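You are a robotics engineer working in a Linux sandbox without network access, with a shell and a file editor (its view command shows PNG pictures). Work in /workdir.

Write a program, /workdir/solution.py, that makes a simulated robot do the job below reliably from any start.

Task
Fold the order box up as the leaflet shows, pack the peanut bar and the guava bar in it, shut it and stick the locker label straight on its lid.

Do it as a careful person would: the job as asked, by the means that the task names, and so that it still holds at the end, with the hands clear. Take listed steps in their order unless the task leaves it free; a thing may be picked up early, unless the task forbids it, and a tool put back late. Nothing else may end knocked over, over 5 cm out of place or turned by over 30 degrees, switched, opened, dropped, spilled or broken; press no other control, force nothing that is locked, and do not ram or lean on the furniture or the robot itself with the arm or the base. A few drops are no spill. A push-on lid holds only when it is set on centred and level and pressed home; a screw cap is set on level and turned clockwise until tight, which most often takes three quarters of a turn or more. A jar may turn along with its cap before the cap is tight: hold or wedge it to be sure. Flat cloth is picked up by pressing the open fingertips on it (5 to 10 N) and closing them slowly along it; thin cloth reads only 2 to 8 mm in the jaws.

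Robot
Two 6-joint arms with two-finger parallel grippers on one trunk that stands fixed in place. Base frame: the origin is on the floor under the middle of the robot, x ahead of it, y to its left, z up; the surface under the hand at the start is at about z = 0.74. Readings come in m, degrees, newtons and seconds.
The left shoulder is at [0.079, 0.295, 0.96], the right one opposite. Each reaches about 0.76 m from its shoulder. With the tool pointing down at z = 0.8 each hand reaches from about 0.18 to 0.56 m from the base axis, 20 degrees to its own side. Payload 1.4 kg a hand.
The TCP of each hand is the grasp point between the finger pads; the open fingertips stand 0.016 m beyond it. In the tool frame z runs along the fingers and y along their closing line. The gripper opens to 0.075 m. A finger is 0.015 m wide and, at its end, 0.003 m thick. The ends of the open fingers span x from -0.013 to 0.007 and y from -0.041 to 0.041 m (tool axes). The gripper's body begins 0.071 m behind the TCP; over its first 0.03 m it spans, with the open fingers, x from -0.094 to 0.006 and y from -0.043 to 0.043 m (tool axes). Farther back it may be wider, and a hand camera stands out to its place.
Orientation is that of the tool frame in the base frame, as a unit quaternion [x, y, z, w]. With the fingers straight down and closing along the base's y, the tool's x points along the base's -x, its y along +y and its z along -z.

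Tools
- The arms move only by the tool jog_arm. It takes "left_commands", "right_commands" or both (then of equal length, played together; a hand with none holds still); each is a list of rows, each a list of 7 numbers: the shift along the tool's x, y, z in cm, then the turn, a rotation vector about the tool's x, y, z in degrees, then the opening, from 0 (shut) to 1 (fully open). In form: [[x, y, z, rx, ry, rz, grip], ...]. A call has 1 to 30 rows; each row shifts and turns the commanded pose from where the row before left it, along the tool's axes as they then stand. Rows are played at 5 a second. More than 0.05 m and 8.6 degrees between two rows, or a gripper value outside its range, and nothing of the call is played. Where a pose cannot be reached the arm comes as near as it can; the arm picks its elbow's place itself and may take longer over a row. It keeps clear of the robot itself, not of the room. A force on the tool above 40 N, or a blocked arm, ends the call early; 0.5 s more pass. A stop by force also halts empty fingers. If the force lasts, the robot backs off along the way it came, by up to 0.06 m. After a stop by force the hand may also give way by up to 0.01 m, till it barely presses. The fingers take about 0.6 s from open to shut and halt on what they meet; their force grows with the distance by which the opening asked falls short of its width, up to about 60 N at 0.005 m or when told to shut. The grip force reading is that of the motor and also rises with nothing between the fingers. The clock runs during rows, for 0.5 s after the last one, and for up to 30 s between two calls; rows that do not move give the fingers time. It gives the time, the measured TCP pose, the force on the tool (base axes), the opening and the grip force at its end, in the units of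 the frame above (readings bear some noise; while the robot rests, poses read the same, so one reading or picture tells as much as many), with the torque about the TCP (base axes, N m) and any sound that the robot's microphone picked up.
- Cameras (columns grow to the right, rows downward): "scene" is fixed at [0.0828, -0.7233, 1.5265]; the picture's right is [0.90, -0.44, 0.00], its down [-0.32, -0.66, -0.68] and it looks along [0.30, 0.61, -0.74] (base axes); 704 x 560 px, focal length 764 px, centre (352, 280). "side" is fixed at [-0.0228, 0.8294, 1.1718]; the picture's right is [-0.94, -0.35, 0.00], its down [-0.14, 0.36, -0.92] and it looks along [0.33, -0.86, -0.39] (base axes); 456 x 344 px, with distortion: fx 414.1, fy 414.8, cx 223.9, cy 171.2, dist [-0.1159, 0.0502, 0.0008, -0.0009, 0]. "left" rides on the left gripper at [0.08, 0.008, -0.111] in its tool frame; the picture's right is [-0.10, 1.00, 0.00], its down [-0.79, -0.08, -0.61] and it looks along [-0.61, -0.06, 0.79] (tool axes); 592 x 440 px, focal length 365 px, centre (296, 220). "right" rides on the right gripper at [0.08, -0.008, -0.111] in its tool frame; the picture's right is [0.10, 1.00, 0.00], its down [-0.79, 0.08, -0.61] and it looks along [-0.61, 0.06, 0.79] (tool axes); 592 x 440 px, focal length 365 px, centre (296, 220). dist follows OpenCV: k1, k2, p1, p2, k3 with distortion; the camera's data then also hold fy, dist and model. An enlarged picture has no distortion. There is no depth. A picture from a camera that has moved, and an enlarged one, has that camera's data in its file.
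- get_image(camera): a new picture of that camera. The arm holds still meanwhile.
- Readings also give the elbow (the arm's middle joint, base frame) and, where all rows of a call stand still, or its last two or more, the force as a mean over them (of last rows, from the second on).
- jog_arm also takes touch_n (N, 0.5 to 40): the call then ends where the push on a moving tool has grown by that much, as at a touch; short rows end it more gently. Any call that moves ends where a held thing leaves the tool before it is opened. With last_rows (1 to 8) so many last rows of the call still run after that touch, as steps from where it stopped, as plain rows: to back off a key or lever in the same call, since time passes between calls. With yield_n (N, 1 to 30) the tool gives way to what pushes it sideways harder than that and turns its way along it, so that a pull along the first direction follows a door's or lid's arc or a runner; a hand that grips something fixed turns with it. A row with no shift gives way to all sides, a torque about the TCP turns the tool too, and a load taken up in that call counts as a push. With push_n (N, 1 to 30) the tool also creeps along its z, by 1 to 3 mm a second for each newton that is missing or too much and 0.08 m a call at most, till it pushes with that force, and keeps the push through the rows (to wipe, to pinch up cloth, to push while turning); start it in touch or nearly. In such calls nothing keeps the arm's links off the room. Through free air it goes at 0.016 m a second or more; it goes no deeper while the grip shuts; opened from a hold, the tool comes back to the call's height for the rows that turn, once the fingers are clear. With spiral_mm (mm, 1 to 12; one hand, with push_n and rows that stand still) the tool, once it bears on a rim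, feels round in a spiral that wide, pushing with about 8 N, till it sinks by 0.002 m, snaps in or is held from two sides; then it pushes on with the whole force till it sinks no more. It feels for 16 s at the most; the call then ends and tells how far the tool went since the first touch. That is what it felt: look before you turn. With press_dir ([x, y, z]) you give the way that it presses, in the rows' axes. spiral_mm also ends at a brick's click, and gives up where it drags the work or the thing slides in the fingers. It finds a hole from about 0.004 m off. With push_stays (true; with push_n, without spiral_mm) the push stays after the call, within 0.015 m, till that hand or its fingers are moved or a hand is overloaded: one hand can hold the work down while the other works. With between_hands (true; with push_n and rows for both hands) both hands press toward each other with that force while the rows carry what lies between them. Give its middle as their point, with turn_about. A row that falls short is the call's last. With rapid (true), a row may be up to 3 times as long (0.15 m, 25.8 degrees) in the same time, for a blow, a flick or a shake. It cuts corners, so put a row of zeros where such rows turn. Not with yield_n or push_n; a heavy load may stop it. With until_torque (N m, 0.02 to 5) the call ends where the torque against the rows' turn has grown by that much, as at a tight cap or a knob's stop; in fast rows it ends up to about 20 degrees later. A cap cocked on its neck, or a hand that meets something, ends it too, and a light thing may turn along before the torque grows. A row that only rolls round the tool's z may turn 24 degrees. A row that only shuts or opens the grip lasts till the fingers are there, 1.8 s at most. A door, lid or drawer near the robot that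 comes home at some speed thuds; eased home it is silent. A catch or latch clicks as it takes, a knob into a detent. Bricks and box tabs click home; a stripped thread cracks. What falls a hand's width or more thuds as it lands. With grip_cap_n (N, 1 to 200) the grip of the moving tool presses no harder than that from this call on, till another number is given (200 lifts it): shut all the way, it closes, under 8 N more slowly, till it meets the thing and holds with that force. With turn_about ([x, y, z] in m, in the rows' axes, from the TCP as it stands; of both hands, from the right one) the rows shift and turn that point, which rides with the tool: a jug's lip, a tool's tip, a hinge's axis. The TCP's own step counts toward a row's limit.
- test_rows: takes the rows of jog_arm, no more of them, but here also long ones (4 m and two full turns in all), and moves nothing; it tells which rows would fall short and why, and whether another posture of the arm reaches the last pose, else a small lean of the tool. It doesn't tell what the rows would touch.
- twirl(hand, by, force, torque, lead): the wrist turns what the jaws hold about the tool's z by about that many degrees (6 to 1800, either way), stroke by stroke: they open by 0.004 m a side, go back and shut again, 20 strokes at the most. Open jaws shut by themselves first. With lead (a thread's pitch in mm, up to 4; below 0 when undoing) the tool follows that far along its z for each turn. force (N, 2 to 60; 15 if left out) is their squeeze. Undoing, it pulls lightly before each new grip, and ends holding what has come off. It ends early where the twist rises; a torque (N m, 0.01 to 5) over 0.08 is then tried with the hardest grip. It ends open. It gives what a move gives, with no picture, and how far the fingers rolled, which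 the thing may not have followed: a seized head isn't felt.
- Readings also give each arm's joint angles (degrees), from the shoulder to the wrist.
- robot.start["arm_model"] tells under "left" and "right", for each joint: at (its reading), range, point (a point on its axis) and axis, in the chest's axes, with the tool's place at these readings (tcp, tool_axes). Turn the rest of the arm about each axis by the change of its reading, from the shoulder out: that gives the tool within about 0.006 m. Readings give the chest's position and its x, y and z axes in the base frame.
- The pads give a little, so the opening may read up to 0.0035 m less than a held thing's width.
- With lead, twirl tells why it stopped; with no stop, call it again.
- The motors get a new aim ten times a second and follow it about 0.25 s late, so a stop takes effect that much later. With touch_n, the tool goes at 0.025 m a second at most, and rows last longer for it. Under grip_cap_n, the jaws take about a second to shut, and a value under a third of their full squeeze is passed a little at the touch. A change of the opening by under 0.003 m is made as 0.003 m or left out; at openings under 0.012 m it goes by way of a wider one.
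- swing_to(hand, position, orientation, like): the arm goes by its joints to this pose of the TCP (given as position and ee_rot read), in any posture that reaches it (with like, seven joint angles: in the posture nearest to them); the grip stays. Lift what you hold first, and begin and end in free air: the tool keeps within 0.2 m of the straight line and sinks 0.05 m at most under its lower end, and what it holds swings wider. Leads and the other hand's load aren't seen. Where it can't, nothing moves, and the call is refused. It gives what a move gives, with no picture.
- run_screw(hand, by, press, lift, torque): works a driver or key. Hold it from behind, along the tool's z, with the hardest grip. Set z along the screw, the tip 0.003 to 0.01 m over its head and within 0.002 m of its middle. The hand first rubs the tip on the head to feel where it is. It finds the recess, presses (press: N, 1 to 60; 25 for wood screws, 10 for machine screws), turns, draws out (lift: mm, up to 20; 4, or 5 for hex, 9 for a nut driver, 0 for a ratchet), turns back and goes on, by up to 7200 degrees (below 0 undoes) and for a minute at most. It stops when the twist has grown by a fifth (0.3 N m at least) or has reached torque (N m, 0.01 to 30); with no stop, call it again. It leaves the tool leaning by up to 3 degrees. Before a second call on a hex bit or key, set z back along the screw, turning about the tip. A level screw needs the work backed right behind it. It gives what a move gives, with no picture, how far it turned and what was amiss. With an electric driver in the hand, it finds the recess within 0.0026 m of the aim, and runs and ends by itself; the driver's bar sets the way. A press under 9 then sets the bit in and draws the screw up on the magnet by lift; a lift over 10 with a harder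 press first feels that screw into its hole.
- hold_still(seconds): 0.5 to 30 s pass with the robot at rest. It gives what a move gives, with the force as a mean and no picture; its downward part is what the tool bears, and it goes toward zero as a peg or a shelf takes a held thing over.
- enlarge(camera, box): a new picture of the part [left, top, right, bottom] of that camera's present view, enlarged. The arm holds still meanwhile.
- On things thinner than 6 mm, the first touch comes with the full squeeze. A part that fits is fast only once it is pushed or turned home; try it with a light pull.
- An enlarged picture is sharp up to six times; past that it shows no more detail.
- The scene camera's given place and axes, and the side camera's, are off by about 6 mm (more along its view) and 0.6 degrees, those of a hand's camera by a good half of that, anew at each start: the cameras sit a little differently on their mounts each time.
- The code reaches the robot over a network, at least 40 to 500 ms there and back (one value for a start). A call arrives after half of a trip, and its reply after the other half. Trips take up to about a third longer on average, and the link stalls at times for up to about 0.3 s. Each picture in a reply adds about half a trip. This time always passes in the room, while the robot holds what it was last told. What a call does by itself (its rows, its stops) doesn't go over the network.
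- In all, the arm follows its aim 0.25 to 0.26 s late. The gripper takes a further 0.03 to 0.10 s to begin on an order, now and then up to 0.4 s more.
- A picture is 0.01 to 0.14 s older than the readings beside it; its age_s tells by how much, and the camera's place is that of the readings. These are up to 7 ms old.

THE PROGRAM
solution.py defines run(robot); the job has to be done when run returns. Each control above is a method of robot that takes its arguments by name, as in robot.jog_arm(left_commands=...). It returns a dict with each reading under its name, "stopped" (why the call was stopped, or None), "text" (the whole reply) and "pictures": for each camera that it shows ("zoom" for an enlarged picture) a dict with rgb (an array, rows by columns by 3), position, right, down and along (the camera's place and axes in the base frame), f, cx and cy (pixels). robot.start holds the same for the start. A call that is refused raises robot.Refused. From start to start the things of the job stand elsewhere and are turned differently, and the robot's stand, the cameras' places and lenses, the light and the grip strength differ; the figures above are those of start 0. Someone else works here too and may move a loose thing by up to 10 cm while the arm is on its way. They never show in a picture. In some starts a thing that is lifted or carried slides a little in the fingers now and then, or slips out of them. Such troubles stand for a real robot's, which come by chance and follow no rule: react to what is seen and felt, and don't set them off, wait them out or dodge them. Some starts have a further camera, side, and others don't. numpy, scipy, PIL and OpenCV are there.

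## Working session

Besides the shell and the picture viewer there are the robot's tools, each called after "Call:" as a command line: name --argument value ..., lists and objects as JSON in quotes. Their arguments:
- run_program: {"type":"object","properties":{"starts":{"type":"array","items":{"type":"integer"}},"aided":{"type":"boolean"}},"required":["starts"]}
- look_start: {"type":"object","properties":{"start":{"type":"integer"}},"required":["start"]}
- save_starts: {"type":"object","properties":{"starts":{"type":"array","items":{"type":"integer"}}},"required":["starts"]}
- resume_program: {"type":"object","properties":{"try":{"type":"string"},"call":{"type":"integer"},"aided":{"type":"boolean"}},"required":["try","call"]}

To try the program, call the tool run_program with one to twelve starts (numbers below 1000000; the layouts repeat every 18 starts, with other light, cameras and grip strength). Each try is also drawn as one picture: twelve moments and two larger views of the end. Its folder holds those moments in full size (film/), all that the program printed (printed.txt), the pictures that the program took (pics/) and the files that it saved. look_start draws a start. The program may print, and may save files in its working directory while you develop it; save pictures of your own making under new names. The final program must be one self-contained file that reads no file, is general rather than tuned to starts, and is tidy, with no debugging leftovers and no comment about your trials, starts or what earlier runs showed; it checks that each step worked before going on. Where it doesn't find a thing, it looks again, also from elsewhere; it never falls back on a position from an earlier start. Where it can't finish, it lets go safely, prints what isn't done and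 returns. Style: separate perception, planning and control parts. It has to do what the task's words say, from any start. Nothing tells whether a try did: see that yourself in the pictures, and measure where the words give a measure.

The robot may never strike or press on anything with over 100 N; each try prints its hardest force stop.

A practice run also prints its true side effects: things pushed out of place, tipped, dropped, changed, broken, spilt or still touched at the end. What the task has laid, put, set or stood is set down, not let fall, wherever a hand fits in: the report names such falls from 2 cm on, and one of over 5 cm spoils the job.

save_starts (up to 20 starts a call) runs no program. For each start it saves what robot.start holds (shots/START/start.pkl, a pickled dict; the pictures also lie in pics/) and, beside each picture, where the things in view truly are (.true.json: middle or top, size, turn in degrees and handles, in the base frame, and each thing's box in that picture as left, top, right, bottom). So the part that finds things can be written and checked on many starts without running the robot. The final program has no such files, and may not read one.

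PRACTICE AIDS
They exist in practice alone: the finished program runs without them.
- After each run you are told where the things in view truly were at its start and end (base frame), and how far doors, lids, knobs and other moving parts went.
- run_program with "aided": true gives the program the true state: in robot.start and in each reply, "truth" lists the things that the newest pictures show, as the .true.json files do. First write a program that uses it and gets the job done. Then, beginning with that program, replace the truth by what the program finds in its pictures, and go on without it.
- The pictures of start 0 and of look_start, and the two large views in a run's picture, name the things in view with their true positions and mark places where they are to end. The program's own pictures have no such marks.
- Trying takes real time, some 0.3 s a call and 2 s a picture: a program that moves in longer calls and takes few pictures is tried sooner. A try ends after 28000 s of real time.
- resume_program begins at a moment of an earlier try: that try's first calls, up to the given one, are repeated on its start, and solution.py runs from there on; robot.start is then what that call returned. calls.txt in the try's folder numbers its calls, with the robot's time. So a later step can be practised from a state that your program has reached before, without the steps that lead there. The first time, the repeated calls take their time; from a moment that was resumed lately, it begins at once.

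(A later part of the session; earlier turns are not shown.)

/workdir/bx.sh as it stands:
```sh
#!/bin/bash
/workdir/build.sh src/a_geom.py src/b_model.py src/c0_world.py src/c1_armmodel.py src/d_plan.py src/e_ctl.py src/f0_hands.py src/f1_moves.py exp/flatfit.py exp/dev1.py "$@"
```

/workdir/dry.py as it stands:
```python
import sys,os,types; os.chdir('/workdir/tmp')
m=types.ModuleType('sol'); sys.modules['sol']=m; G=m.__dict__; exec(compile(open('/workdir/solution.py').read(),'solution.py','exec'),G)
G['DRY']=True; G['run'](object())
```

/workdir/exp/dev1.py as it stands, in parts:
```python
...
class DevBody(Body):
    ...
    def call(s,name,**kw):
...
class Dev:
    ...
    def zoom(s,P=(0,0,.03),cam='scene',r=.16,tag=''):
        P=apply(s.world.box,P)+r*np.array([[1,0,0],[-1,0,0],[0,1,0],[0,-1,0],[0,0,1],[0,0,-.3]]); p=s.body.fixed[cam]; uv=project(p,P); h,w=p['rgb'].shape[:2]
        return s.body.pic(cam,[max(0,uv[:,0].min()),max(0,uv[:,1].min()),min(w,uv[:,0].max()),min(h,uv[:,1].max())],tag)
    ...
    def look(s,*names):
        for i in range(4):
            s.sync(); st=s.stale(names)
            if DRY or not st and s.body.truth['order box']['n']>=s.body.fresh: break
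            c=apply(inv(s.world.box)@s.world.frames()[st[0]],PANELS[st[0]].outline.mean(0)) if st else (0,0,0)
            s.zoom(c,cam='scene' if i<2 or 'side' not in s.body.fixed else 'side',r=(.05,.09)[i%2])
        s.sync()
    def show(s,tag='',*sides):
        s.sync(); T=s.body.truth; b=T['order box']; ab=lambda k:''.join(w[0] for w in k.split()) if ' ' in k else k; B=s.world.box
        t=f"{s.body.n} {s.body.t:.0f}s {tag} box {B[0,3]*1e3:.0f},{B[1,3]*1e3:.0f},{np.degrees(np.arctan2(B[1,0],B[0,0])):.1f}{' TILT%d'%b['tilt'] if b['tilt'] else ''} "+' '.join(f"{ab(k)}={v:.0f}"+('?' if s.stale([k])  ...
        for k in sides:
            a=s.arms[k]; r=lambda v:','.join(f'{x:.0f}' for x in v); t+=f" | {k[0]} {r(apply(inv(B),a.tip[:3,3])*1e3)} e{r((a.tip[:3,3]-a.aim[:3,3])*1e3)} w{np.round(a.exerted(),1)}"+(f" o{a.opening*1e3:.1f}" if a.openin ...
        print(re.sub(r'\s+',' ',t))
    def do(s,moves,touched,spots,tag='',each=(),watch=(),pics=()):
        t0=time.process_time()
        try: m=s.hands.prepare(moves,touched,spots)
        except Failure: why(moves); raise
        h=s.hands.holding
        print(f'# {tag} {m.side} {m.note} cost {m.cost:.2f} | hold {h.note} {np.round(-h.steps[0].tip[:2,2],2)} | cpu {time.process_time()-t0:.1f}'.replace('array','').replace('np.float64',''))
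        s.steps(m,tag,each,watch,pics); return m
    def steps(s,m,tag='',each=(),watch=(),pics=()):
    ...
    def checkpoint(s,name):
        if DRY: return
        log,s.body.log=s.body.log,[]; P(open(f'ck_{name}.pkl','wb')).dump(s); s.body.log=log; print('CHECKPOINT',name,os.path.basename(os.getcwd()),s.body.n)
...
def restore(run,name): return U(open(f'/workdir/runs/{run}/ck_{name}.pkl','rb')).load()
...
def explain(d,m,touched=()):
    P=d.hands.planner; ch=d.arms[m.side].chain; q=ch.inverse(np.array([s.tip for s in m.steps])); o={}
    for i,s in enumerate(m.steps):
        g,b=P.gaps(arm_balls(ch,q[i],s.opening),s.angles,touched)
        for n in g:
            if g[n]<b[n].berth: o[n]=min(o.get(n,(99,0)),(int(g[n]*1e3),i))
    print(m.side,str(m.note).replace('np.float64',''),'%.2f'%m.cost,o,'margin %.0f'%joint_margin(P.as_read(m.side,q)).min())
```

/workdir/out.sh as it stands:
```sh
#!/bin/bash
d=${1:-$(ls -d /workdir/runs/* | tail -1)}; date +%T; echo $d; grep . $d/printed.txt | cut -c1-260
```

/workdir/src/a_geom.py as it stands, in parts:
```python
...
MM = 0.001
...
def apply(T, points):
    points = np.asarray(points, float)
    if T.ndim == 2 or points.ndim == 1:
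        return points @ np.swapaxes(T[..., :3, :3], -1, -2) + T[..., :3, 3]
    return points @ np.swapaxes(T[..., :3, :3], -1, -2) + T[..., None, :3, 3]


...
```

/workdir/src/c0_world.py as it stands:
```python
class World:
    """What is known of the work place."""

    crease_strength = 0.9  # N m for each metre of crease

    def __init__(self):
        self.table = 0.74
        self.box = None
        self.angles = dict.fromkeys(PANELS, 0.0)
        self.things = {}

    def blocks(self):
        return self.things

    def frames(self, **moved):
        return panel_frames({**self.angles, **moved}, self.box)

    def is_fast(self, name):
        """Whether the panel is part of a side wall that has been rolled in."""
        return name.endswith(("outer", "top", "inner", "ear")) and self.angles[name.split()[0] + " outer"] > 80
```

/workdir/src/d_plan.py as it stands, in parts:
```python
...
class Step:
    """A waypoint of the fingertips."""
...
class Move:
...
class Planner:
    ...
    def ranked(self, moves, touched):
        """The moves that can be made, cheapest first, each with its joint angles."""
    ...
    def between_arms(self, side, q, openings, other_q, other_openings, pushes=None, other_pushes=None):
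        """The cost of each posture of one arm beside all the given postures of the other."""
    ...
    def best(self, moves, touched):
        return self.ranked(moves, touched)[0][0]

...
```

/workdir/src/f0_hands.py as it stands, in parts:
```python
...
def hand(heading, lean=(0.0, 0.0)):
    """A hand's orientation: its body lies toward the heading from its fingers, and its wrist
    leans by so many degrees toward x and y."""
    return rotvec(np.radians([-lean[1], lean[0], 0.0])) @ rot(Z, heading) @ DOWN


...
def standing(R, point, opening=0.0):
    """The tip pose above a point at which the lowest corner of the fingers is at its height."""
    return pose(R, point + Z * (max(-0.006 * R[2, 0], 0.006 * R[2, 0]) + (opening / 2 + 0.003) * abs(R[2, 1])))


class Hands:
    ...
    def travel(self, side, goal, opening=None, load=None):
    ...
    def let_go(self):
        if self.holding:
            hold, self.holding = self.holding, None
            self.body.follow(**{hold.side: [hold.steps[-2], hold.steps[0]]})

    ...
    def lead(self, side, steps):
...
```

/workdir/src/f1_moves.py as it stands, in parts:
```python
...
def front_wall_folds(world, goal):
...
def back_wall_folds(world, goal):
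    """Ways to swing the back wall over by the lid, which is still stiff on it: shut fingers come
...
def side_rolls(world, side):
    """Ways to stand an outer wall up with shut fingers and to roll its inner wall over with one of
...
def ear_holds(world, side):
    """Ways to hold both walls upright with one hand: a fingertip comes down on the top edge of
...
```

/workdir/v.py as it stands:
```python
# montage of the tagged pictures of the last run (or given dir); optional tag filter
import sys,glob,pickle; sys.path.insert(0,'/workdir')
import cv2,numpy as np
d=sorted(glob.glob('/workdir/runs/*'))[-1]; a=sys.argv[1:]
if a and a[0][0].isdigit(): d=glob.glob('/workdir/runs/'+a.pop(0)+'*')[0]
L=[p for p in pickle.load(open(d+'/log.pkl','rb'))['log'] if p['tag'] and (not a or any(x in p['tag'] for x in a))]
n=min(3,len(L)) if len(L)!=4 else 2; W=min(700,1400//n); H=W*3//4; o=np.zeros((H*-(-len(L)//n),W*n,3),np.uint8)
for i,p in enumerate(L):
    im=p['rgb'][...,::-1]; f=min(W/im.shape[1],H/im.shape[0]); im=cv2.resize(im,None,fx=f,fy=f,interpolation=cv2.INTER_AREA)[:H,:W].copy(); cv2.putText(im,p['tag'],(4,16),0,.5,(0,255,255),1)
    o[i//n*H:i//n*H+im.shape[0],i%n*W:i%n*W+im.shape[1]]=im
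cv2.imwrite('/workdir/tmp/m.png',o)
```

```bash
cd /workdir && ./out.sh
```

```text
08:06:46
/workdir/runs/056_start4
54 142s placed box 348,34,0.0 front=62 back=29 | l -72,-37,35 e-1,-3,1 w[ 0.8 0. -1.3] o2.5
# S3 right (90, (-12, -25), -40) cost 1.36 | hold (25, 50, 1.5, 90) [0.17 0.  ] | cpu 0.4
64 186s S37 box 349,34,0.4 front=138 back=29 lfe=-7 rfe=-7 | r -26,-43,33 e-3,-3,-0 w[ 3. 0.4 -4. ]
65 190s S312 box 349,34,0.4 front=82 back=29 | r -83,-41,89 e3,-1,2 w[ 0.1 0.3 -1.1]
CHECKPOINT S3 056_start4 65
# S2 left (0, 15) cost 2.59 | hold (10, -190, 1.5, 0) [ 0.  -0.5] | cpu 0.2
73 225s S210 box 349,34,0.0 front=82 back=118 lid=5 tuck=2 rbe=-1 | l -36,40,166 e1,-2,2 w[-0.6 0.4 0. ]
74 229s S214 box 349,34,0.2 front=82 back=79 lid=1 tuck=2 lbe=-1 rbe=-1 | l 132,99,174 e-1,2,-1 w[-0.2 -0.1 -0.2]
CHECKPOINT S2 056_start4 74
# left front ear left (15, 0) cost 0.52 | hold (10, -190, 1.5, 0) [ 0.  -0.5] | cpu 0.1
77 238s left front ear3 box 349,35,0.4 front=84 back=80 lid=1? tuck=2? lfe=17 lbe=-1 rbe=-1 | l -50,127,13 e1,-1,1 w[ 1.2 -0.9 -1.1]
78 239s left front ear5 box 349,35,0.4 front=86 back=79 lid=1? tuck=2? lfe=51 lbe=-1 rbe=-1 | l -28,114,11 e-2,2,-1 w[ 0. -1.2 1.2]
80 251s left front ear9 box 349,35,0.4 front=78 back=79 lid=1? tuck=2? lfe=157 lbe=-1 rbe=-1 | l -37,63,10 e-4,2,-2 w[-1.1 -0.5 0.6]
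81 255s left front ear14 box 349,35,0.2 front=78 back=79 lid=1? tuck=2? lfe=94 lbe=-1 rbe=-1 | l -24,148,48 e-1,-1,0 w[ 0.1 0. -0.2]
# left back ear left (0, 0) cost 0.70 | hold (10, -190, 1.5, 0) [ 0.  -0.5] | cpu 0.1
85 263s left back ear3 box 348,35,0.0 front=78 back=85 lid=1? tuck=2? lfe=94 lbe=28 rbe=-1 | l 51,128,16 e-7,-3,1 w[ 0.2 -0.9 -1. ]
86 265s left back ear5 box 348,35,0.0 front=78 back=85 lid=1? tuck=2? lfe=94 lbe=65 rbe=-1 | l 25,112,16 e-2,-3,0 w[-0.3 -0.4 -0.6]
88 278s left back ear9 box 348,35,0.4 front=78 back=74 lid=1? tuck=2? lfe=94 lbe=152 rbe=-1 | l 38,58,15 e1,-2,1 w[ 0.9 -0.5 -0.6]
89 282s left back ear14 box 348,35,0.2 front=78 back=73 lid=1? tuck=2? lfe=76 lbe=90 rbe=-1 | l 23,148,50 e0,-0,-0 w[-0.8 0.7 0.8]
# right front ear right (0, 8) cost 0.79 | hold (10, 190, 1.5, 0) [-0. -0.] | cpu 0.2
97 305s right front ear3 box 349,35,0.4 front=86 back=73 lid=1? tuck=2? lfe=76 lbe=90 rfe=19 rbe=-1 | r -55,-130,13 e2,0,1 w[ 0.9 0.5 -0.3]
98 307s right front ear5 box 349,35,0.4 front=88 back=73 lid=1? tuck=2? lfe=76 lbe=90 rfe=59 rbe=-1 | r -25,-112,14 e2,-0,2 w[ 0.6 1.6 -1.4]
100 319s right front ear9 box 349,35,0.4 front=78 back=73 lid=1? tuck=2? lfe=76 lbe=90 rfe=154 rbe=-1 | r -38,-63,12 e-3,-2,-0 w[-0.7 1.3 -1.2]
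101 323s right front ear14 box 349,35,0.2 front=78 back=73 lid=1? tuck=2? lfe=76 lbe=90 rfe=92 rbe=-1 | r -21,-149,51 e2,-1,4 w[ 0. 1.1 -2.7]
# right back ear right (0, 0) cost 0.77 | hold (10, 190, 1.5, 0) [-0. -0.] | cpu 0.1
106 332s right back ear3 box 349,35,0.0 front=78 back=84 lid=1? tuck=2? lfe=76 lbe=90 rfe=92 rbe=20 | r 57,-131,19 e-1,-1,5 w[ 1. 4.1 -3.8]
107 334s right back ear5 box 349,35,0.0 front=78 back=87 lid=1? tuck=2? lfe=76 lbe=90 rfe=92 rbe=61 | r 30,-112,22 e2,2,6 w[ 1.7 3.4 -4.8]
109 347s right back ear9 box 349,35,0.3 front=78 back=71 lid=1? tuck=2? lfe=76 lbe=90 rfe=92 rbe=153 | r 40,-61,17 e4,-1,3 w[ 1.1 0.8 -1.2]
110 351s right back ear14 box 349,35,0.2 front=78 back=71 lid=1? tuck=2? lfe=76 lbe=90 rfe=91 rbe=91 | r 25,-150,54 e2,-2,4 w[ 2.4 3.1 -4.9]
CHECKPOINT ears 056_start4 110
# F right (90, (-12, -25), -40) cost -0.19 | hold (10, 190, 1.5, 0) [-0. -0.] | cpu 0.2
114 370s F6 box 349,34,0.3 front=82 back=71 lid=1? tuck=2? lfe=76 lbe=90 rfe=91 rbe=91 | r -82,-40,91 e2,-0,4 w[ 0.4 0.4 -2.2]
# B right (0, 0) cost -0.01 | hold (10, 190, 1.5, 0) [-0. -0.] | cpu 0.1
118 391s B7 box 349,35,0.3 front=82 back=80 lid=1 tuck=1 lfe=76 lbe=90 rfe=91? rbe=91 | r 145,-101,175 e2,-4,4 w[-0.2 1.4 -0.9]
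CHECKPOINT re 056_start4 118
# lift left (-1, 0) cost 0.42 | hold (-10, -30, 1.5, 90) [-0.34 -0.  ] | cpu 0.2
128 429s lift21 box 349,35,0.4 front=80 back=80 lid=1? tuck=1? lfe=80 lbe=90? lo=23 lt=1 li=1 rfe=91 rbe=91 | l -0,199,77 e-0,-0,0 w[-0.4 0.3 0. ] o53.8
CHECKPOINT lift 056_start4 128
```

```bash
cd /workdir && cat > exp/e23.py <<'E'
def main(robot):
    global D
    d=D=restore('056_start4','lift'); w=d.world; H=d.hands
    k='left'; W=[k+' outer',k+' top',k+' inner']; n='right back ear'; E=[n,'right front ear']
    H.let_go(); d.look(*E)
    m=H.planner.best(ear_holds(w,'right'),E); explain(d,m,E); H.travel('right',m.steps[0].tip,m.steps[0].opening); d.steps(m,'hold',True,E,(2,4)); H.holding=m; d.checkpoint('hold')
    T=W+[k+' front ear',k+' back ear']
    m=H.planner.best(side_rolls(w,k),T); explain(d,m,T); H.travel(k,m.steps[0].tip,0.)
    d.steps(m,'roll',(6,8,9,10,11,12,13,14),W+['back'],(-8,-3))
    d.checkpoint('roll')
E
./bx.sh exp/e23.py && python3 dry.py
```

```text
right ears 8.82 {'tuck': (-15, 4), 'lid': (2, 4), 'right wing': (3, 4)} margin 32
left (-1, 24, 0) 14.39 {'tuck': (-9, 13), 'left wing': (-2, 10), 'lid': (-3, 9), 'shelf': (20, 16)} margin 24
```

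Call:
resume_program --try "056_start4" --call 128 --aided true

```text
start 4: the program ran to its end; ended at 470 s after 27 calls; force stops 0; side effects: none; picture: runs/057_start4/film.png
truly, at the start (base frame, m): order box middle [0.365, 0.065, 0.741], turned -96.0 degrees; peanut bar middle [0.58, 0.353, 0.748], turned 123.0 degrees; order box inside top [0.369, 0.064, 0.743], turned -96.0 degrees; guava bar middle [0.319, 0.309, 0.748], turned 105.0 degrees; locker label middle [0.524, -0.265, 0.815], turned -123.0 degrees; order box right front ear middle [0.269, -0.04, 0.741], turned to -0.0 degrees (shut 90.0, open 0.0); order box right outer wall middle [0.352, -0.057, 0.741], turned to -0.0 degrees (shut 90.0, open 0.0); order box right wall top middle [0.348, -0.089, 0.741], turned to 0.0 degrees (shut 90.0, open 0.0); order box right inner wall middle [0.345, -0.121, 0.741], turned to 0.0 degrees (shut 90.0, open 0.0); order box front wall middle [0.281, 0.074, 0.741], turned to 0.0 degrees (shut 90.0, open 0.0); order box left front ear middle [0.294, 0.188, 0.741], turned to -0.0 degrees (shut 90.0, open 0.0); order box left inner wall middle [0.386, 0.25, 0.741], turned to 0.0 degrees (shut 90.0, open 0.0); order box left wall top middle [0.382, 0.219, 0.741], turned to 0.0 degrees (shut 90.0, open 0.0); order box left outer wall middle [0.379, 0.186, 0.741], turned to -0.0 degrees (shut 90.0, open 0.0); order box right back ear middle [0.436, -0.059, 0.741], turned to 0.0 degrees (shut 90.0, open 0.0); order box back wall middle [0.45, 0.055, 0.741], turned to -0.0 degrees (shut 90.0, open 0.0)
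truly, at the end (base frame, m): order box middle [0.338, -0.107, 0.741], turned -92.0 degrees; peanut bar middle [0.58, 0.353, 0.748], turned 123.0 degrees; order box inside top [0.342, -0.108, 0.743], turned -92.0 degrees; guava bar middle [0.319, 0.309, 0.748], turned 105.0 degrees; locker label middle [0.524, -0.265, 0.815], turned -123.0 degrees; order box left front ear middle [0.303, -0.012, 0.774], turned to 81.0 degrees (shut 90.0, open 0.0); order box left back ear middle [0.381, -0.019, 0.774], turned to 89.6 degrees (shut 90.0, open 0.0); order box front wall middle [0.276, -0.105, 0.77], turned to 77.6 degrees (shut 90.0, open 0.0); order box left outer wall middle [0.343, 0.014, 0.75], turned to 17.1 degrees (shut 90.0, open 0.0); order box back wall middle [0.402, -0.11, 0.77], turned to 75.7 degrees (shut 90.0, open 0.0); order box left inner wall middle [0.345, 0.075, 0.767], turned to -1.3 degrees (shut 90.0, open 0.0); order box left wall top middle [0.344, 0.045, 0.759], turned to -1.5 degrees (shut 90.0, open 0.0); order box lid middle [0.423, -0.11, 0.851], turned to -0.8 degrees (shut 90.0, open 0.0); order box right front ear middle [0.297, -0.195, 0.774], turned to 91.4 degrees (shut 90.0, open 0.0); order box right back ear middle [0.374, -0.199, 0.774], turned to 90.2 degrees (shut 90.0, open 0.0); order box left lid wing middle [0.427, -0.007, 0.852], turned to 0.0 degrees (shut 90.0, open 0.0)
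truly, parts that move: order box right front ear turns from 90 (shut) to 0 (open) degrees: -0 at the start, -7 to 154.1 on the way, 91.4 at the end; order box right outer wall turns from 90 (shut) to 0 (open) degrees: -0 at the start, -0 to 3.8 on the way, 3.8 at the end; order box right wall top turns from 90 (shut) to 0 (open) degrees: 0 at the start, -0.2 to 0 on the way, -0.2 at the end; order box right inner wall turns from 90 (shut) to 0 (open) degrees: 0 at the start, 0 to 0.2 on the way, 0.2 at the end; order box front wall turns from 90 (shut) to 0 (open) degrees: 0 at the start, 0 to 138.2 on the way, 77.6 at the end; order box left front ear turns from 90 (shut) to 0 (open) degrees: -0 at the start, -7 to 156.8 on the way, 81 at the end; order box left inner wall turns from 90 (shut) to 0 (open) degrees: 0 at the start, -1.3 to 5 on the way, -1.3 at the end; order box left wall top turns from 90 (shut) to 0 (open) degrees: 0 at the start, -1.6 to 5.4 on the way, -1.5 at the end
```

```bash
cd /workdir && ./out.sh; python3 v.py
```

```text
08:12:54
/workdir/runs/057_start4
right ears 8.83 {'tuck': (-16, 4), 'lid': (2, 4), 'right wing': (3, 4)} margin 32
133 440s hold1 box 349,35,0.5 front=80 back=80 lid=1? tuck=1? lfe=80? lbe=90? lo=23 lt=1 li=1 rfe=91 rbe=91 | r 2,-93,62 e2,-1,0 w[-0. 0.1 0.1] o38.0
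135 442s hold2 box 349,35,0.4 front=81 back=80 lid=1? tuck=1? lfe=80? lbe=90? lo=23 lt=1 li=1 rfe=91 rbe=91 | r -1,-95,51 e-2,-4,-1 w[ 0.1 0.2 -2.9] o37.7
136 444s hold3 box 349,35,0.4 front=84 back=83 lid=1? tuck=1? lfe=80? lbe=90? lo=23 lt=1 li=1 rfe=92 rbe=92 | r -0,-94,47 e-0,-3,3 w[ 0.2 0.1 -6.3] o20.5
138 445s hold4 box 349,35,0.4 front=85 back=84 lid=1? tuck=1? lfe=80? lbe=90? lo=23 lt=1 li=1 rfe=96 rbe=96 | r -1,-93,46 e-1,-2,2 w[ 0.2 -0.1 -15.8] o19.3
CHECKPOINT hold 057_start4 138
left (-1, 24, 0) 2.40 {'shelf': (20, 16)} margin 24
144 454s roll6 box 339,-38,-4.2 TILT4 front=78 back=77 lid=-8? tuck=1? lfe=81 lbe=90 lo=47 lt=5 li=4 rfe=92 rbe=90 ro=4 | l -5,165,103 e-2,-2,-1 w[-0.2 0.5 0.6]
145 456s roll8 box 338,-102,-1.6 front=78 back=76 tuck=1? lfe=81 lbe=90 lo=22 li=1 rfe=91 rbe=90 ro=4? | l -4,215,77 e-7,1,-6 w[-0.3 0.3 0.6] o40.7
147 457s roll9 box 338,-102,-1.6 front=78 back=76 tuck=1? lfe=81 lbe=90 lo=22 li=1 rfe=91 rbe=90 ro=4? | l -8,225,51 e-11,8,-9 w[-0.2 0.6 1.1] o64.6
148 459s roll10 box 338,-102,-1.6 front=78 back=76 tuck=1? lfe=81 lbe=90 lo=18 rfe=91 rbe=90 ro=4? | l -8,229,37 e-12,11,-8 w[-0.2 1.1 0.8] o61.6
149 460s roll11 box 338,-102,-1.8 front=78 back=76 tuck=1? lfe=81 lbe=90 lo=16 rfe=91 rbe=90 ro=4? | l 0,216,34 e-3,1,-1 w[ 0.4 0.2 -0.2] o41.2
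150 461s roll12 box 337,-101,-2.1 front=78 back=76 tuck=1? lfe=81 lbe=90 lo=10 lt=-1 li=-1 rfe=91 rbe=90 ro=4? | l -0,220,24 e-3,1,-1 w[0.3 0.4 0.1] o23.9
151 463s roll13 box 337,-100,-2.4 front=78 back=76 tuck=1? lfe=81 lbe=90 lo=17 lt=-2 li=-1 rfe=91 rbe=90 ro=4? | l -1,224,19 e-3,-1,-1 w[-0.3 0.5 1.1] o9.7
154 466s roll14 box 337,-100,-2.4 front=78 back=76 tuck=1? lfe=81 lbe=90 lo=17 lt=-2 li=-1 rfe=91 rbe=90 ro=4? | l -1,225,19 e-3,-0,-1 w[-0.3 0.5 1. ]
155 469s roll16 box 338,-107,-1.9 front=78 back=76 tuck=1? lfe=81 lbe=90 lo=17 lt=-2 li=-1 rfe=91 rbe=90 ro=4? | l -23,232,75 e-0,1,-0 w[-0.4 0.3 0.5] o35.0
CHECKPOINT roll 057_start4 155
```

View /workdir/tmp/m.png

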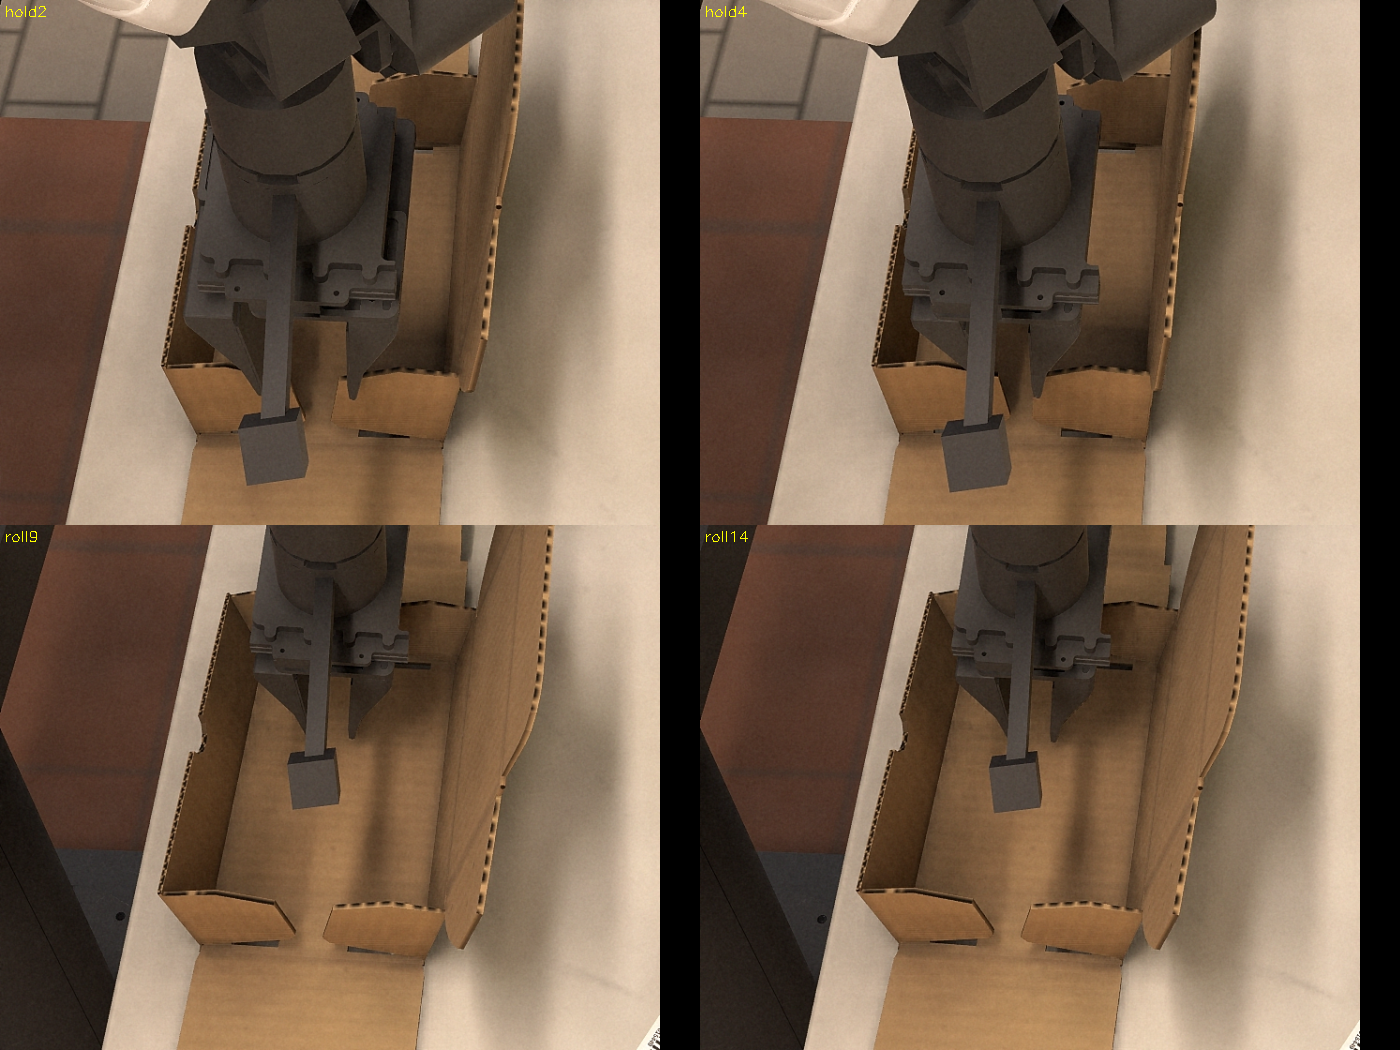

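```bash
cd /workdir && cat > exp/e24.py <<'E'
def main(robot):
    global D
    d=D=restore('056_start4','lift'); w=d.world; H=d.hands
    k='left'; W=[k+' outer',k+' top',k+' inner']; T=W+[k+' front ear',k+' back ear']
    ms=[replace(m,steps=m.steps[:-3]) for m in side_rolls(w,k)]
    m=d.do(ms,T,[(-10,-30,1.5,0),(-10,-50,1.5,0),(-10,-30,1.5,90),(10,-190,1.5,0)],'roll',(6,9,11,12),T)
    d.checkpoint('rolled'); s=m.steps[-1]; print(s.opening)
    d.body.call('jog_arm',left_commands=[[0,0,0,0,0,0,0]]*3,grip_cap_n=12); d.arms[k].aimed_opening=0.; d.look(*T); d.show('pinch',k)
    for f in (8,16,24,30):
        H.lead(k,[Step(s.tip,0.,-f*Z)]); d.look(*T); d.show(f'press{f}',k)
    d.zoom(tag='end',r=.12)
E
./bx.sh exp/e24.py && python3 dry.py
```

```text
# roll left (-1, 24, 0) cost 0.40 | hold (10, -190, 1.5, 0) [ 0.   -0.17] | cpu 0.2
0.009799999999999977
138 429s pinch box 349,35,0.4 front=80 back=80 lid=1? tuck=1? lfe=80 lbe=90? lo=90 lt=90 li=90 rfe=91 rbe=91 | l 0,88,22 e0,-2,1 w[ 0.2 0. -0.7] o9.8
139 429s press8 box 349,35,0.4 front=80 back=80 lid=1? tuck=1? lfe=80 lbe=90? lo=90 lt=90 li=90 rfe=91 rbe=91 | l 0,88,22 e0,-2,1 w[ 0.2 0. -8.7]
140 429s press16 box 349,35,0.4 front=80 back=80 lid=1? tuck=1? lfe=80 lbe=90? lo=90 lt=90 li=90 rfe=91 rbe=91 | l 0,88,22 e0,-2,1 w[ 0.2 0. -16.7]
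141 429s press24 box 349,35,0.4 front=80 back=80 lid=1? tuck=1? lfe=80 lbe=90? lo=90 lt=90 li=90 rfe=91 rbe=91 | l 0,88,22 e0,-2,1 w[ 0.2 0. -24.7]
142 429s press30 box 349,35,0.4 front=80 back=80 lid=1? tuck=1? lfe=80 lbe=90? lo=90 lt=90 li=90 rfe=91 rbe=91 | l 0,88,22 e0,-2,1 w[ 0.2 0. -30.7]
```

Call:
resume_program --try "056_start4" --call 128 --aided true

```text
start 4: the program ran to its end; ended at 459 s after 14 calls; force stops 0; side effects: ob box right inner is still touched; ob box left side is still touched; ob box left inner is still touched; picture: runs/058_start4/film.png
truly, at the start (base frame, m): order box middle [0.365, 0.065, 0.741], turned -96.0 degrees; peanut bar middle [0.58, 0.353, 0.748], turned 123.0 degrees; order box inside top [0.369, 0.064, 0.743], turned -96.0 degrees; guava bar middle [0.319, 0.309, 0.748], turned 105.0 degrees; locker label middle [0.524, -0.265, 0.815], turned -123.0 degrees; order box right front ear middle [0.269, -0.04, 0.741], turned to -0.0 degrees (shut 90.0, open 0.0); order box right outer wall middle [0.352, -0.057, 0.741], turned to -0.0 degrees (shut 90.0, open 0.0); order box right wall top middle [0.348, -0.089, 0.741], turned to 0.0 degrees (shut 90.0, open 0.0); order box right inner wall middle [0.345, -0.121, 0.741], turned to 0.0 degrees (shut 90.0, open 0.0); order box front wall middle [0.281, 0.074, 0.741], turned to 0.0 degrees (shut 90.0, open 0.0); order box left front ear middle [0.294, 0.188, 0.741], turned to -0.0 degrees (shut 90.0, open 0.0); order box left inner wall middle [0.386, 0.25, 0.741], turned to 0.0 degrees (shut 90.0, open 0.0); order box left wall top middle [0.382, 0.219, 0.741], turned to 0.0 degrees (shut 90.0, open 0.0); order box left outer wall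 middle [0.379, 0.186, 0.741], turned to -0.0 degrees (shut 90.0, open 0.0); order box right back ear middle [0.436, -0.059, 0.741], turned to 0.0 degrees (shut 90.0, open 0.0); order box back wall middle [0.45, 0.055, 0.741], turned to -0.0 degrees (shut 90.0, open 0.0)
truly, at the end (base frame, m): order box middle [0.349, 0.035, 0.742], turned -90.0 degrees; peanut bar middle [0.58, 0.353, 0.748], turned 123.0 degrees; order box inside top [0.353, 0.035, 0.743], turned -90.0 degrees; locker label middle [0.524, -0.265, 0.815], turned -123.0 degrees; order box left outer wall middle [0.348, 0.128, 0.771], turned to 90.4 degrees (shut 90.0, open 0.0); order box left inner wall middle [0.348, 0.122, 0.774], turned to 118.3 degrees (shut 90.0, open 0.0); order box right inner wall middle [0.35, -0.152, 0.741], turned to 0.3 degrees (shut 90.0, open 0.0); order box left front ear middle [0.313, 0.124, 0.773], turned to 90.0 degrees (shut 90.0, open 0.0); order box left wall top middle [0.348, 0.125, 0.801], turned to 61.3 degrees (shut 90.0, open 0.0); order box left back ear middle [0.384, 0.125, 0.772], turned to 90.0 degrees (shut 90.0, open 0.0); order box right wall top middle [0.35, -0.12, 0.742], turned to 0.1 degrees (shut 90.0, open 0.0); order box right outer wall middle [0.35, -0.088, 0.742], turned to -0.5 degrees (shut 90.0, open 0.0); order box front wall middle [0.288, 0.034, 0.77], turned to 81.6 degrees (shut 90.0, open 0.0); order box right back ear middle [0.385, -0.055, 0.773], turned to 90.4 degrees (shut 90.0, open 0.0); order box back wall middle [0.41, 0.035, 0.771], turned to 81.7 degrees (shut 90.0, open 0.0); order box left lid wing middle [0.42, 0.139, 0.854], turned to 0.0 degrees (shut 90.0, open 0.0)
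truly, parts that move: order box right front ear turns from 90 (shut) to 0 (open) degrees: -0 at the start, -0 to 91.1 on the way, 91.1 at the end; order box right outer wall turns from 90 (shut) to 0 (open) degrees: -0 at the start, -0.5 to 4.9 on the way, -0.5 at the end; order box right wall top turns from 90 (shut) to 0 (open) degrees: 0 at the start, -0.2 to 0.1 on the way, 0.1 at the end; order box right inner wall turns from 90 (shut) to 0 (open) degrees: 0 at the start, 0 to 0.3 on the way, 0.3 at the end; order box front wall turns from 90 (shut) to 0 (open) degrees: 0 at the start, 0 to 81.6 on the way, 81.6 at the end; order box left front ear turns from 90 (shut) to 0 (open) degrees: -0 at the start, -0 to 105 on the way, 90 at the end; order box left inner wall turns from 90 (shut) to 0 (open) degrees: 0 at the start, 0 to 118.6 on the way, 118.3 at the end; order box left wall top turns from 90 (shut) to 0 (open) degrees: 0 at the start, 0 to 72.1 on the way, 61.3 at the end
```

```bash
cd /workdir && ./out.sh; python3 v.py
```

```text
08:14:44
/workdir/runs/058_start4
# roll left (-1, 24, 0) cost 0.40 | hold (10, -190, 1.5, 0) [ 0.   -0.17] | cpu 0.1
133 445s roll6 box 349,34,0.0 TILT5 front=80 back=80 lid=1? tuck=1? lfe=88 lbe=90 lo=85 lt=6 li=5 rfe=91 rbe=90 ro=5 | l -1,93,105 e0,-1,1 w[-0.1 -0.3 -0.6]
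134 448s roll9 box 349,35,0.5 front=80 back=79 lid=1? tuck=1? lfe=105 lbe=105 lo=93 lt=72 li=14 rfe=91? rbe=90 | l -1,82,59 e-1,2,-2 w[-0.2 0.4 -1.9] o64.9
135 450s roll11 box 349,35,0.5 front=80 back=79 lid=1? tuck=1? lfe=94 lbe=94 lo=90 lt=66 li=66 rfe=91? rbe=90? | l -0,76,37 e-0,-3,2 w[ 0.5 0.3 -1.5] o38.4
136 451s roll12 box 349,35,0.5 front=80 back=80 lid=1? tuck=1? lfe=91 lbe=91 lo=90 lt=62 li=94 rfe=91? rbe=90? | l 2,83,31 e2,-0,6 w[ 1.9 -0.8 -6. ] o24.2
137 452s roll13 box 349,35,0.5 front=80 back=80 lid=1? tuck=1? lfe=90 lbe=90 lo=90 lt=62 li=112 rfe=91? rbe=90 | l 3,87,29 e3,-3,8 w[ 2.5 -0.9 -7.6] o11.7
CHECKPOINT rolled 058_start4 137
0.009799999999999977
138 455s pinch box 349,35,0.5 front=81 back=81 lid=1? tuck=1? lfe=90 lbe=90 lo=90 lt=61 li=119 rfe=91? rbe=90 | l 3,88,27 e3,-2,6 w[ 1.3 -0.6 -5. ] o9.0
139 456s press8 box 349,35,0.5 front=81 back=81 lid=1? tuck=1? lfe=90 lbe=90 lo=90 lt=61 li=119 rfe=91? rbe=90 | l 3,88,22 e3,-2,1 w[-0.3 0.2 -8.2] o9.2
  >> 140 left hand out of reach, approached as far as the arm can: row 2 (row 2: the arm would meet the robot's body; short by 0.013 m and 2.0 degrees)
EXC Failure('a move ended early: out of reach') [('main', 1380), ('lead', 828), ('follow', 680), ('_play', 701)]Traceback (most recent call last):
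  File "/workdir/v.py", line 7, in <module>
    n=min(3,len(L)) if len(L)!=4 else 2; W=min(700,1400//n); H=W*3//4; o=np.zeros((H*-(-len(L)//n),W*n,3),np.uint8)
                                                   ~~~~^^~
ZeroDivisionError: integer division or modulo by zero
```

```bash
cd /workdir && cat > exp/e25.py <<'E'
def main(robot):
    global D
    d=D=restore('058_start4','rolled'); w=d.world; H=d.hands
    k='left'; W=[k+' outer',k+' top',k+' inner']; T=W+[k+' front ear',k+' back ear']; F=['front','left front ear','right front ear']
    d.body.call('jog_arm',left_commands=[[0,0,0,0,0,0,0]]*5,grip_cap_n=6); d.arms[k].aimed_opening=0.; d.look(*T); d.show('pinch',k)
    H.let_go(); H.gripping=k
    def go(ms,touched,tag,each):
        P=H.planner; o=d.arms['left']
        m=min((replace(m,cost=m.cost+P.between_arms('right',q,np.array([s.opening for s in m.steps]),o.true_joints,o.opening).max()) for m,q in P.ranked([m for m in ms if m.side=='right'],touched)),key=lambda m:m.cost)
        explain(d,m,touched); H.travel('right',m.steps[0].tip,m.steps[0].opening); d.steps(m,tag,each,T+['lid'])
    go(front_wall_folds(w,96),F,'F',(3,))
    go(back_wall_folds(w,92),['tuck'],'B',(4,))
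    d.checkpoint('pushed'); d.zoom(tag='end',r=.14)
E
./bx.sh exp/e25.py && python3 dry.py
```

```text
138 452s pinch box 349,35,0.5 front=80 back=80 lid=1? tuck=1? lfe=90 lbe=90 lo=90 lt=62 li=112 rfe=91? rbe=90 | l 0,88,22 e0,-2,1 w[ 0.2 0. -0.7] o9.8
right (90, (-25, -25), -40) 0.05 {'shelf': (27, 1)} margin 33
right (0, 0) 0.16 {} margin 21
```

Call:
resume_program --try "058_start4" --call 137 --aided true

```text
start 4: the program ran to its end; ended at 502 s after 12 calls; force stops 0; side effects: ob box left side is still touched; ob box left inner is still touched; picture: runs/059_start4/film.png
truly, at the start (base frame, m): order box middle [0.365, 0.065, 0.741], turned -96.0 degrees; peanut bar middle [0.58, 0.353, 0.748], turned 123.0 degrees; order box inside top [0.369, 0.064, 0.743], turned -96.0 degrees; guava bar middle [0.319, 0.309, 0.748], turned 105.0 degrees; locker label middle [0.524, -0.265, 0.815], turned -123.0 degrees; order box right front ear middle [0.269, -0.04, 0.741], turned to -0.0 degrees (shut 90.0, open 0.0); order box right outer wall middle [0.352, -0.057, 0.741], turned to -0.0 degrees (shut 90.0, open 0.0); order box right wall top middle [0.348, -0.089, 0.741], turned to 0.0 degrees (shut 90.0, open 0.0); order box right inner wall middle [0.345, -0.121, 0.741], turned to 0.0 degrees (shut 90.0, open 0.0); order box front wall middle [0.281, 0.074, 0.741], turned to 0.0 degrees (shut 90.0, open 0.0); order box left front ear middle [0.294, 0.188, 0.741], turned to -0.0 degrees (shut 90.0, open 0.0); order box left inner wall middle [0.386, 0.25, 0.741], turned to 0.0 degrees (shut 90.0, open 0.0); order box left wall top middle [0.382, 0.219, 0.741], turned to 0.0 degrees (shut 90.0, open 0.0); order box left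 outer wall middle [0.379, 0.186, 0.741], turned to -0.0 degrees (shut 90.0, open 0.0); order box right back ear middle [0.436, -0.059, 0.741], turned to 0.0 degrees (shut 90.0, open 0.0); order box back wall middle [0.45, 0.055, 0.741], turned to -0.0 degrees (shut 90.0, open 0.0)
truly, at the end (base frame, m): order box middle [0.348, 0.032, 0.742], turned -91.0 degrees; peanut bar middle [0.58, 0.353, 0.748], turned 123.0 degrees; order box inside top [0.352, 0.032, 0.744], turned -91.0 degrees; locker label middle [0.524, -0.265, 0.815], turned -123.0 degrees; order box left inner wall middle [0.349, 0.12, 0.774], turned to 118.4 degrees (shut 90.0, open 0.0); order box left outer wall middle [0.349, 0.126, 0.771], turned to 90.4 degrees (shut 90.0, open 0.0); order box left wall top middle [0.349, 0.123, 0.801], turned to 61.2 degrees (shut 90.0, open 0.0); order box left front ear middle [0.313, 0.123, 0.772], turned to 90.0 degrees (shut 90.0, open 0.0); order box left back ear middle [0.384, 0.122, 0.772], turned to 90.0 degrees (shut 90.0, open 0.0); order box right lid wing middle [0.416, -0.071, 0.856], turned to 0.3 degrees (shut 90.0, open 0.0); order box front wall middle [0.287, 0.033, 0.771], turned to 82.0 degrees (shut 90.0, open 0.0); order box left lid wing middle [0.419, 0.136, 0.855], turned to 0.0 degrees (shut 90.0, open 0.0); order box back wall middle [0.408, 0.032, 0.771], turned to 82.7 degrees (shut 90.0, open 0.0); order box tuck flap middle [0.425, 0.033, 0.934], turned to 1.4 degrees (shut 90.0, open 0.0); order box lid middle [0.418, 0.032, 0.854], turned to 1.2 degrees (shut 90.0, open 0.0); order box right front ear middle [0.311, -0.056, 0.774], turned to 91.1 degrees (shut 90.0, open 0.0)
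truly, parts that move: order box right front ear turns from 90 (shut) to 0 (open) degrees: -0 at the start, -0 to 91.1 on the way, 91.1 at the end; order box right outer wall turns from 90 (shut) to 0 (open) degrees: -0 at the start, -0 to 4.9 on the way, 0 at the end; order box right wall top turns from 90 (shut) to 0 (open) degrees: 0 at the start, -0.2 to 0 on the way, -0.2 at the end; order box right inner wall turns from 90 (shut) to 0 (open) degrees: 0 at the start, 0 to 0.2 on the way, 0.2 at the end; order box front wall turns from 90 (shut) to 0 (open) degrees: 0 at the start, 0 to 82 on the way, 82 at the end; order box left front ear turns from 90 (shut) to 0 (open) degrees: -0 at the start, -0 to 105 on the way, 90 at the end; order box left inner wall turns from 90 (shut) to 0 (open) degrees: 0 at the start, 0 to 118.7 on the way, 118.4 at the end; order box left wall top turns from 90 (shut) to 0 (open) degrees: 0 at the start, 0 to 72.1 on the way, 61.2 at the end
```

```bash
cd /workdir && ./out.sh; python3 v.py
```

```text
08:17:41
/workdir/runs/059_start4
138 455s pinch box 349,35,0.5 front=81 back=81 lid=1? tuck=1? lfe=90 lbe=90 lo=90 lt=60 li=118 rfe=91? rbe=90 | l 4,88,24 e4,-2,3 w[ 0.1 0.1 -1.7] o10.3
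right (90, (-25, -25), -40) 0.03 {'shelf': (27, 1)} margin 33
143 478s F3 box 354,35,2.7 front=82 back=82 lid=1? tuck=1? lfe=90 lbe=90 lo=90 lt=61 li=118 rfe=91 rbe=90 | r -65,-43,45 e-1,-6,-4 w[0.7 0.1 1.3]
144 481s F6 box 352,35,1.5 front=82 back=82 lid=1 tuck=1? lfe=90 lbe=90 lo=90 lt=61 li=118 rfe=91 rbe=90 | r -82,-39,91 e3,0,3 w[-0.2 -0.1 -0.5]
right (0, 0) 0.13 {} margin 19
147 499s B4 box 346,32,-2.0 TILT1 front=82 back=83 lid=9 tuck=1 lfe=90 lbe=90 lo=90 lt=61 li=118 rfe=91? rbe=90? | r 67,-40,192 e6,-4,3 w[-1.2 1.6 -1.2]
148 502s B7 box 348,32,-0.7 front=82 back=83 lid=1 tuck=1 lfe=90 lbe=90 lo=90 lt=61 li=118 rfe=91? rbe=90? | r 116,-94,188 e2,-4,3 w[ 0. 1.7 -1. ]
CHECKPOINT pushed 059_start4 148
```

```bash
cd /workdir && cat > exp/e26.py <<'E'
def main(robot):
    global D
    d=D=restore('056_start4','lift'); w=d.world; H=d.hands
    k='right'; E=['right back ear','right front ear']
    H.let_go(); d.look(*E)
    R=w.box[:3,:3]@hand(0,(-26,0))
    at=lambda z,o,**kw:Step(standing(R,apply(w.box,[.004,-.0895,z*MM])),o*MM,**kw)
    m=Move(k,[at(75,30),at(20,30,exact=True),at(20,8),at(20,0),at(12,0,push=-5*Z,pace=.002),at(1.5,0,push=-8*Z,pace=.002),at(1.5,0,push=-18*Z,angles=dict(front=90,back=90))])
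    explain(d,m,E); H.travel(k,m.steps[0].tip,.03); H.lead(k,m.steps[1:3]); d.look(*E); d.show('at',k); d.zoom((0,-.09,.03),r=.08,tag='a')
    d.body.call('jog_arm',right_commands=[[0,0,0,0,0,0,0]]*5,grip_cap_n=5); d.arms[k].aimed_opening=0.
    d.steps(replace(m,steps=m.steps[2:]),'hold',True,E); d.zoom((0,-.09,.03),r=.08,tag='b'); H.holding=m; d.checkpoint('hold')
E
./bx.sh exp/e26.py && python3 dry.py
```

```text
right None 0.00 {'lid': (0, 6), 'tuck': (0, 6), 'right wing': (0, 6)} margin 54
132 429s at box 349,35,0.4 front=80 back=80 lid=1? tuck=1? lfe=80 lbe=90? lo=23 lt=1 li=1 rfe=91 rbe=91 | r 4,-89,23 e0,1,1 w[-0. -0. -0.2] o8.0
```

Call:
resume_program --try "056_start4" --call 128 --aided true

```text
start 4: the program ran to its end; ended at 449 s after 13 calls; force stops 0; side effects: ob box is still touched; ob box right front ear is still touched; ob box right back ear is still touched; ob box right side is still touched; ob box right dust is still touched; picture: runs/060_start4/film.png
truly, at the start (base frame, m): order box middle [0.365, 0.065, 0.741], turned -96.0 degrees; peanut bar middle [0.58, 0.353, 0.748], turned 123.0 degrees; order box inside top [0.369, 0.064, 0.743], turned -96.0 degrees; guava bar middle [0.319, 0.309, 0.748], turned 105.0 degrees; locker label middle [0.524, -0.265, 0.815], turned -123.0 degrees; order box right front ear middle [0.269, -0.04, 0.741], turned to -0.0 degrees (shut 90.0, open 0.0); order box right outer wall middle [0.352, -0.057, 0.741], turned to -0.0 degrees (shut 90.0, open 0.0); order box right wall top middle [0.348, -0.089, 0.741], turned to 0.0 degrees (shut 90.0, open 0.0); order box right inner wall middle [0.345, -0.121, 0.741], turned to 0.0 degrees (shut 90.0, open 0.0); order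 box front wall middle [0.281, 0.074, 0.741], turned to 0.0 degrees (shut 90.0, open 0.0); order box left front ear middle [0.294, 0.188, 0.741], turned to -0.0 degrees (shut 90.0, open 0.0); order box left inner wall middle [0.386, 0.25, 0.741], turned to 0.0 degrees (shut 90.0, open 0.0); order box left wall top middle [0.382, 0.219, 0.741], turned to 0.0 degrees (shut 90.0, open 0.0); order box left outer wall middle [0.379, 0.186, 0.741], turned to -0.0 degrees (shut 90.0, open 0.0); order box right back ear middle [0.436, -0.059, 0.741], turned to 0.0 degrees (shut 90.0, open 0.0); order box back wall middle [0.45, 0.055, 0.741], turned to -0.0 degrees (shut 90.0, open 0.0)
truly, at the end (base frame, m): order box middle [0.348, 0.034, 0.742], turned -90.0 degrees; peanut bar middle [0.58, 0.353, 0.748], turned 123.0 degrees; order box inside top [0.352, 0.034, 0.743], turned -90.0 degrees; guava bar middle [0.319, 0.309, 0.748], turned 105.0 degrees; locker label middle [0.524, -0.265, 0.815], turned -123.0 degrees; order box right front ear middle [0.317, -0.056, 0.77], turned to 90.0 degrees (shut 90.0, open 0.0); order box right outer wall middle [0.349, -0.088, 0.742], turned to 0.2 degrees (shut 90.0, open 0.0); order box right back ear middle [0.38, -0.056, 0.768], turned to 90.0 degrees (shut 90.0, open 0.0); order box left inner wall middle [0.347, 0.213, 0.779], turned to 1.3 degrees (shut 90.0, open 0.0); order box right wall top middle [0.35, -0.121, 0.742], turned to -0.2 degrees (shut 90.0, open 0.0); order box left wall top middle [0.347, 0.184, 0.766], turned to 1.3 degrees (shut 90.0, open 0.0); order box right inner wall middle [0.35, -0.153, 0.742], turned to 0.2 degrees (shut 90.0, open 0.0); order box front wall middle [0.291, 0.034, 0.77],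 turned to 88.4 degrees (shut 90.0, open 0.0); order box back wall middle [0.404, 0.034, 0.771], turned to 91.7 degrees (shut 90.0, open 0.0); order box right lid wing middle [0.407, -0.069, 0.855], turned to 0.2 degrees (shut 90.0, open 0.0); order box left outer wall middle [0.347, 0.154, 0.753], turned to 22.9 degrees (shut 90.0, open 0.0)
truly, parts that move: order box right front ear turns from 90 (shut) to 0 (open) degrees: -0 at the start, -0 to 91.1 on the way, 90 at the end; order box right outer wall turns from 90 (shut) to 0 (open) degrees: -0 at the start, -0 to 0.2 on the way, 0.2 at the end; order box right wall top turns from 90 (shut) to 0 (open) degrees: 0 at the start, -0.2 to 0 on the way, -0.2 at the end; order box right inner wall turns from 90 (shut) to 0 (open) degrees: 0 at the start, 0 to 0.2 on the way, 0.2 at the end; order box front wall turns from 90 (shut) to 0 (open) degrees: 0 at the start, 0 to 88.4 on the way, 88.4 at the end; order box left front ear turns from 90 (shut) to 0 (open) degrees: -0 at the start, -0 to 80.4 on the way, 80.4 at the end; order box left inner wall turns from 90 (shut) to 0 (open) degrees: 0 at the start, 0 to 1.4 on the way, 1.3 at the end; order box left wall top turns from 90 (shut) to 0 (open) degrees: 0 at the start, 0 to 1.3 on the way, 1.3 at the end
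```

```bash
cd /workdir && ./out.sh; python3 v.py
```

```text
08:19:11
/workdir/runs/060_start4
right None 0.00 {'lid': (0, 6), 'tuck': (0, 6), 'right wing': (0, 6)} margin 54
134 440s at box 349,35,0.5 front=80 back=80 lid=1? tuck=1? lfe=80? lbe=90? lo=23 lt=1 li=1 rfe=91 rbe=91 | r 4,-90,22 e0,-0,-1 w[-0.1 -0.4 0.7] o8.3
137 443s hold1 box 349,35,0.1 front=80 back=80 lid=1? tuck=1? lfe=80? lbe=90? lo=23 lt=1 li=1 rfe=91 rbe=91 | r 4,-90,22 e0,-0,-1 w[-0.1 -0.3 0.7] o2.8
138 446s hold2 box 348,34,0.5 front=85 back=90 lid=1? tuck=1? lfe=80? lbe=90? lo=23 lt=1 li=1 rfe=90 rbe=90 | r 1,-90,10 e-3,-2,-5 w[-0.4 -0.5 -2.3] o3.0
139 448s hold3 box 348,34,0.5 front=88 back=92 lid=1? tuck=1? lfe=80? lbe=90? lo=23 lt=1 li=1 rfe=90 rbe=90 | r 1,-90,5 e-4,-1,1 w[ 0.8 -0.3 -9.5] o3.0
140 449s hold4 box 348,34,0.2 front=88 back=92 lid=1? tuck=1? lfe=80? lbe=90? lo=23 lt=1 li=1 rfe=90 rbe=90 | r 0,-91,5 e-4,-2,1 w[ 0.7 -0.2 -19.5] o3.0
CHECKPOINT hold 060_start4 141
```

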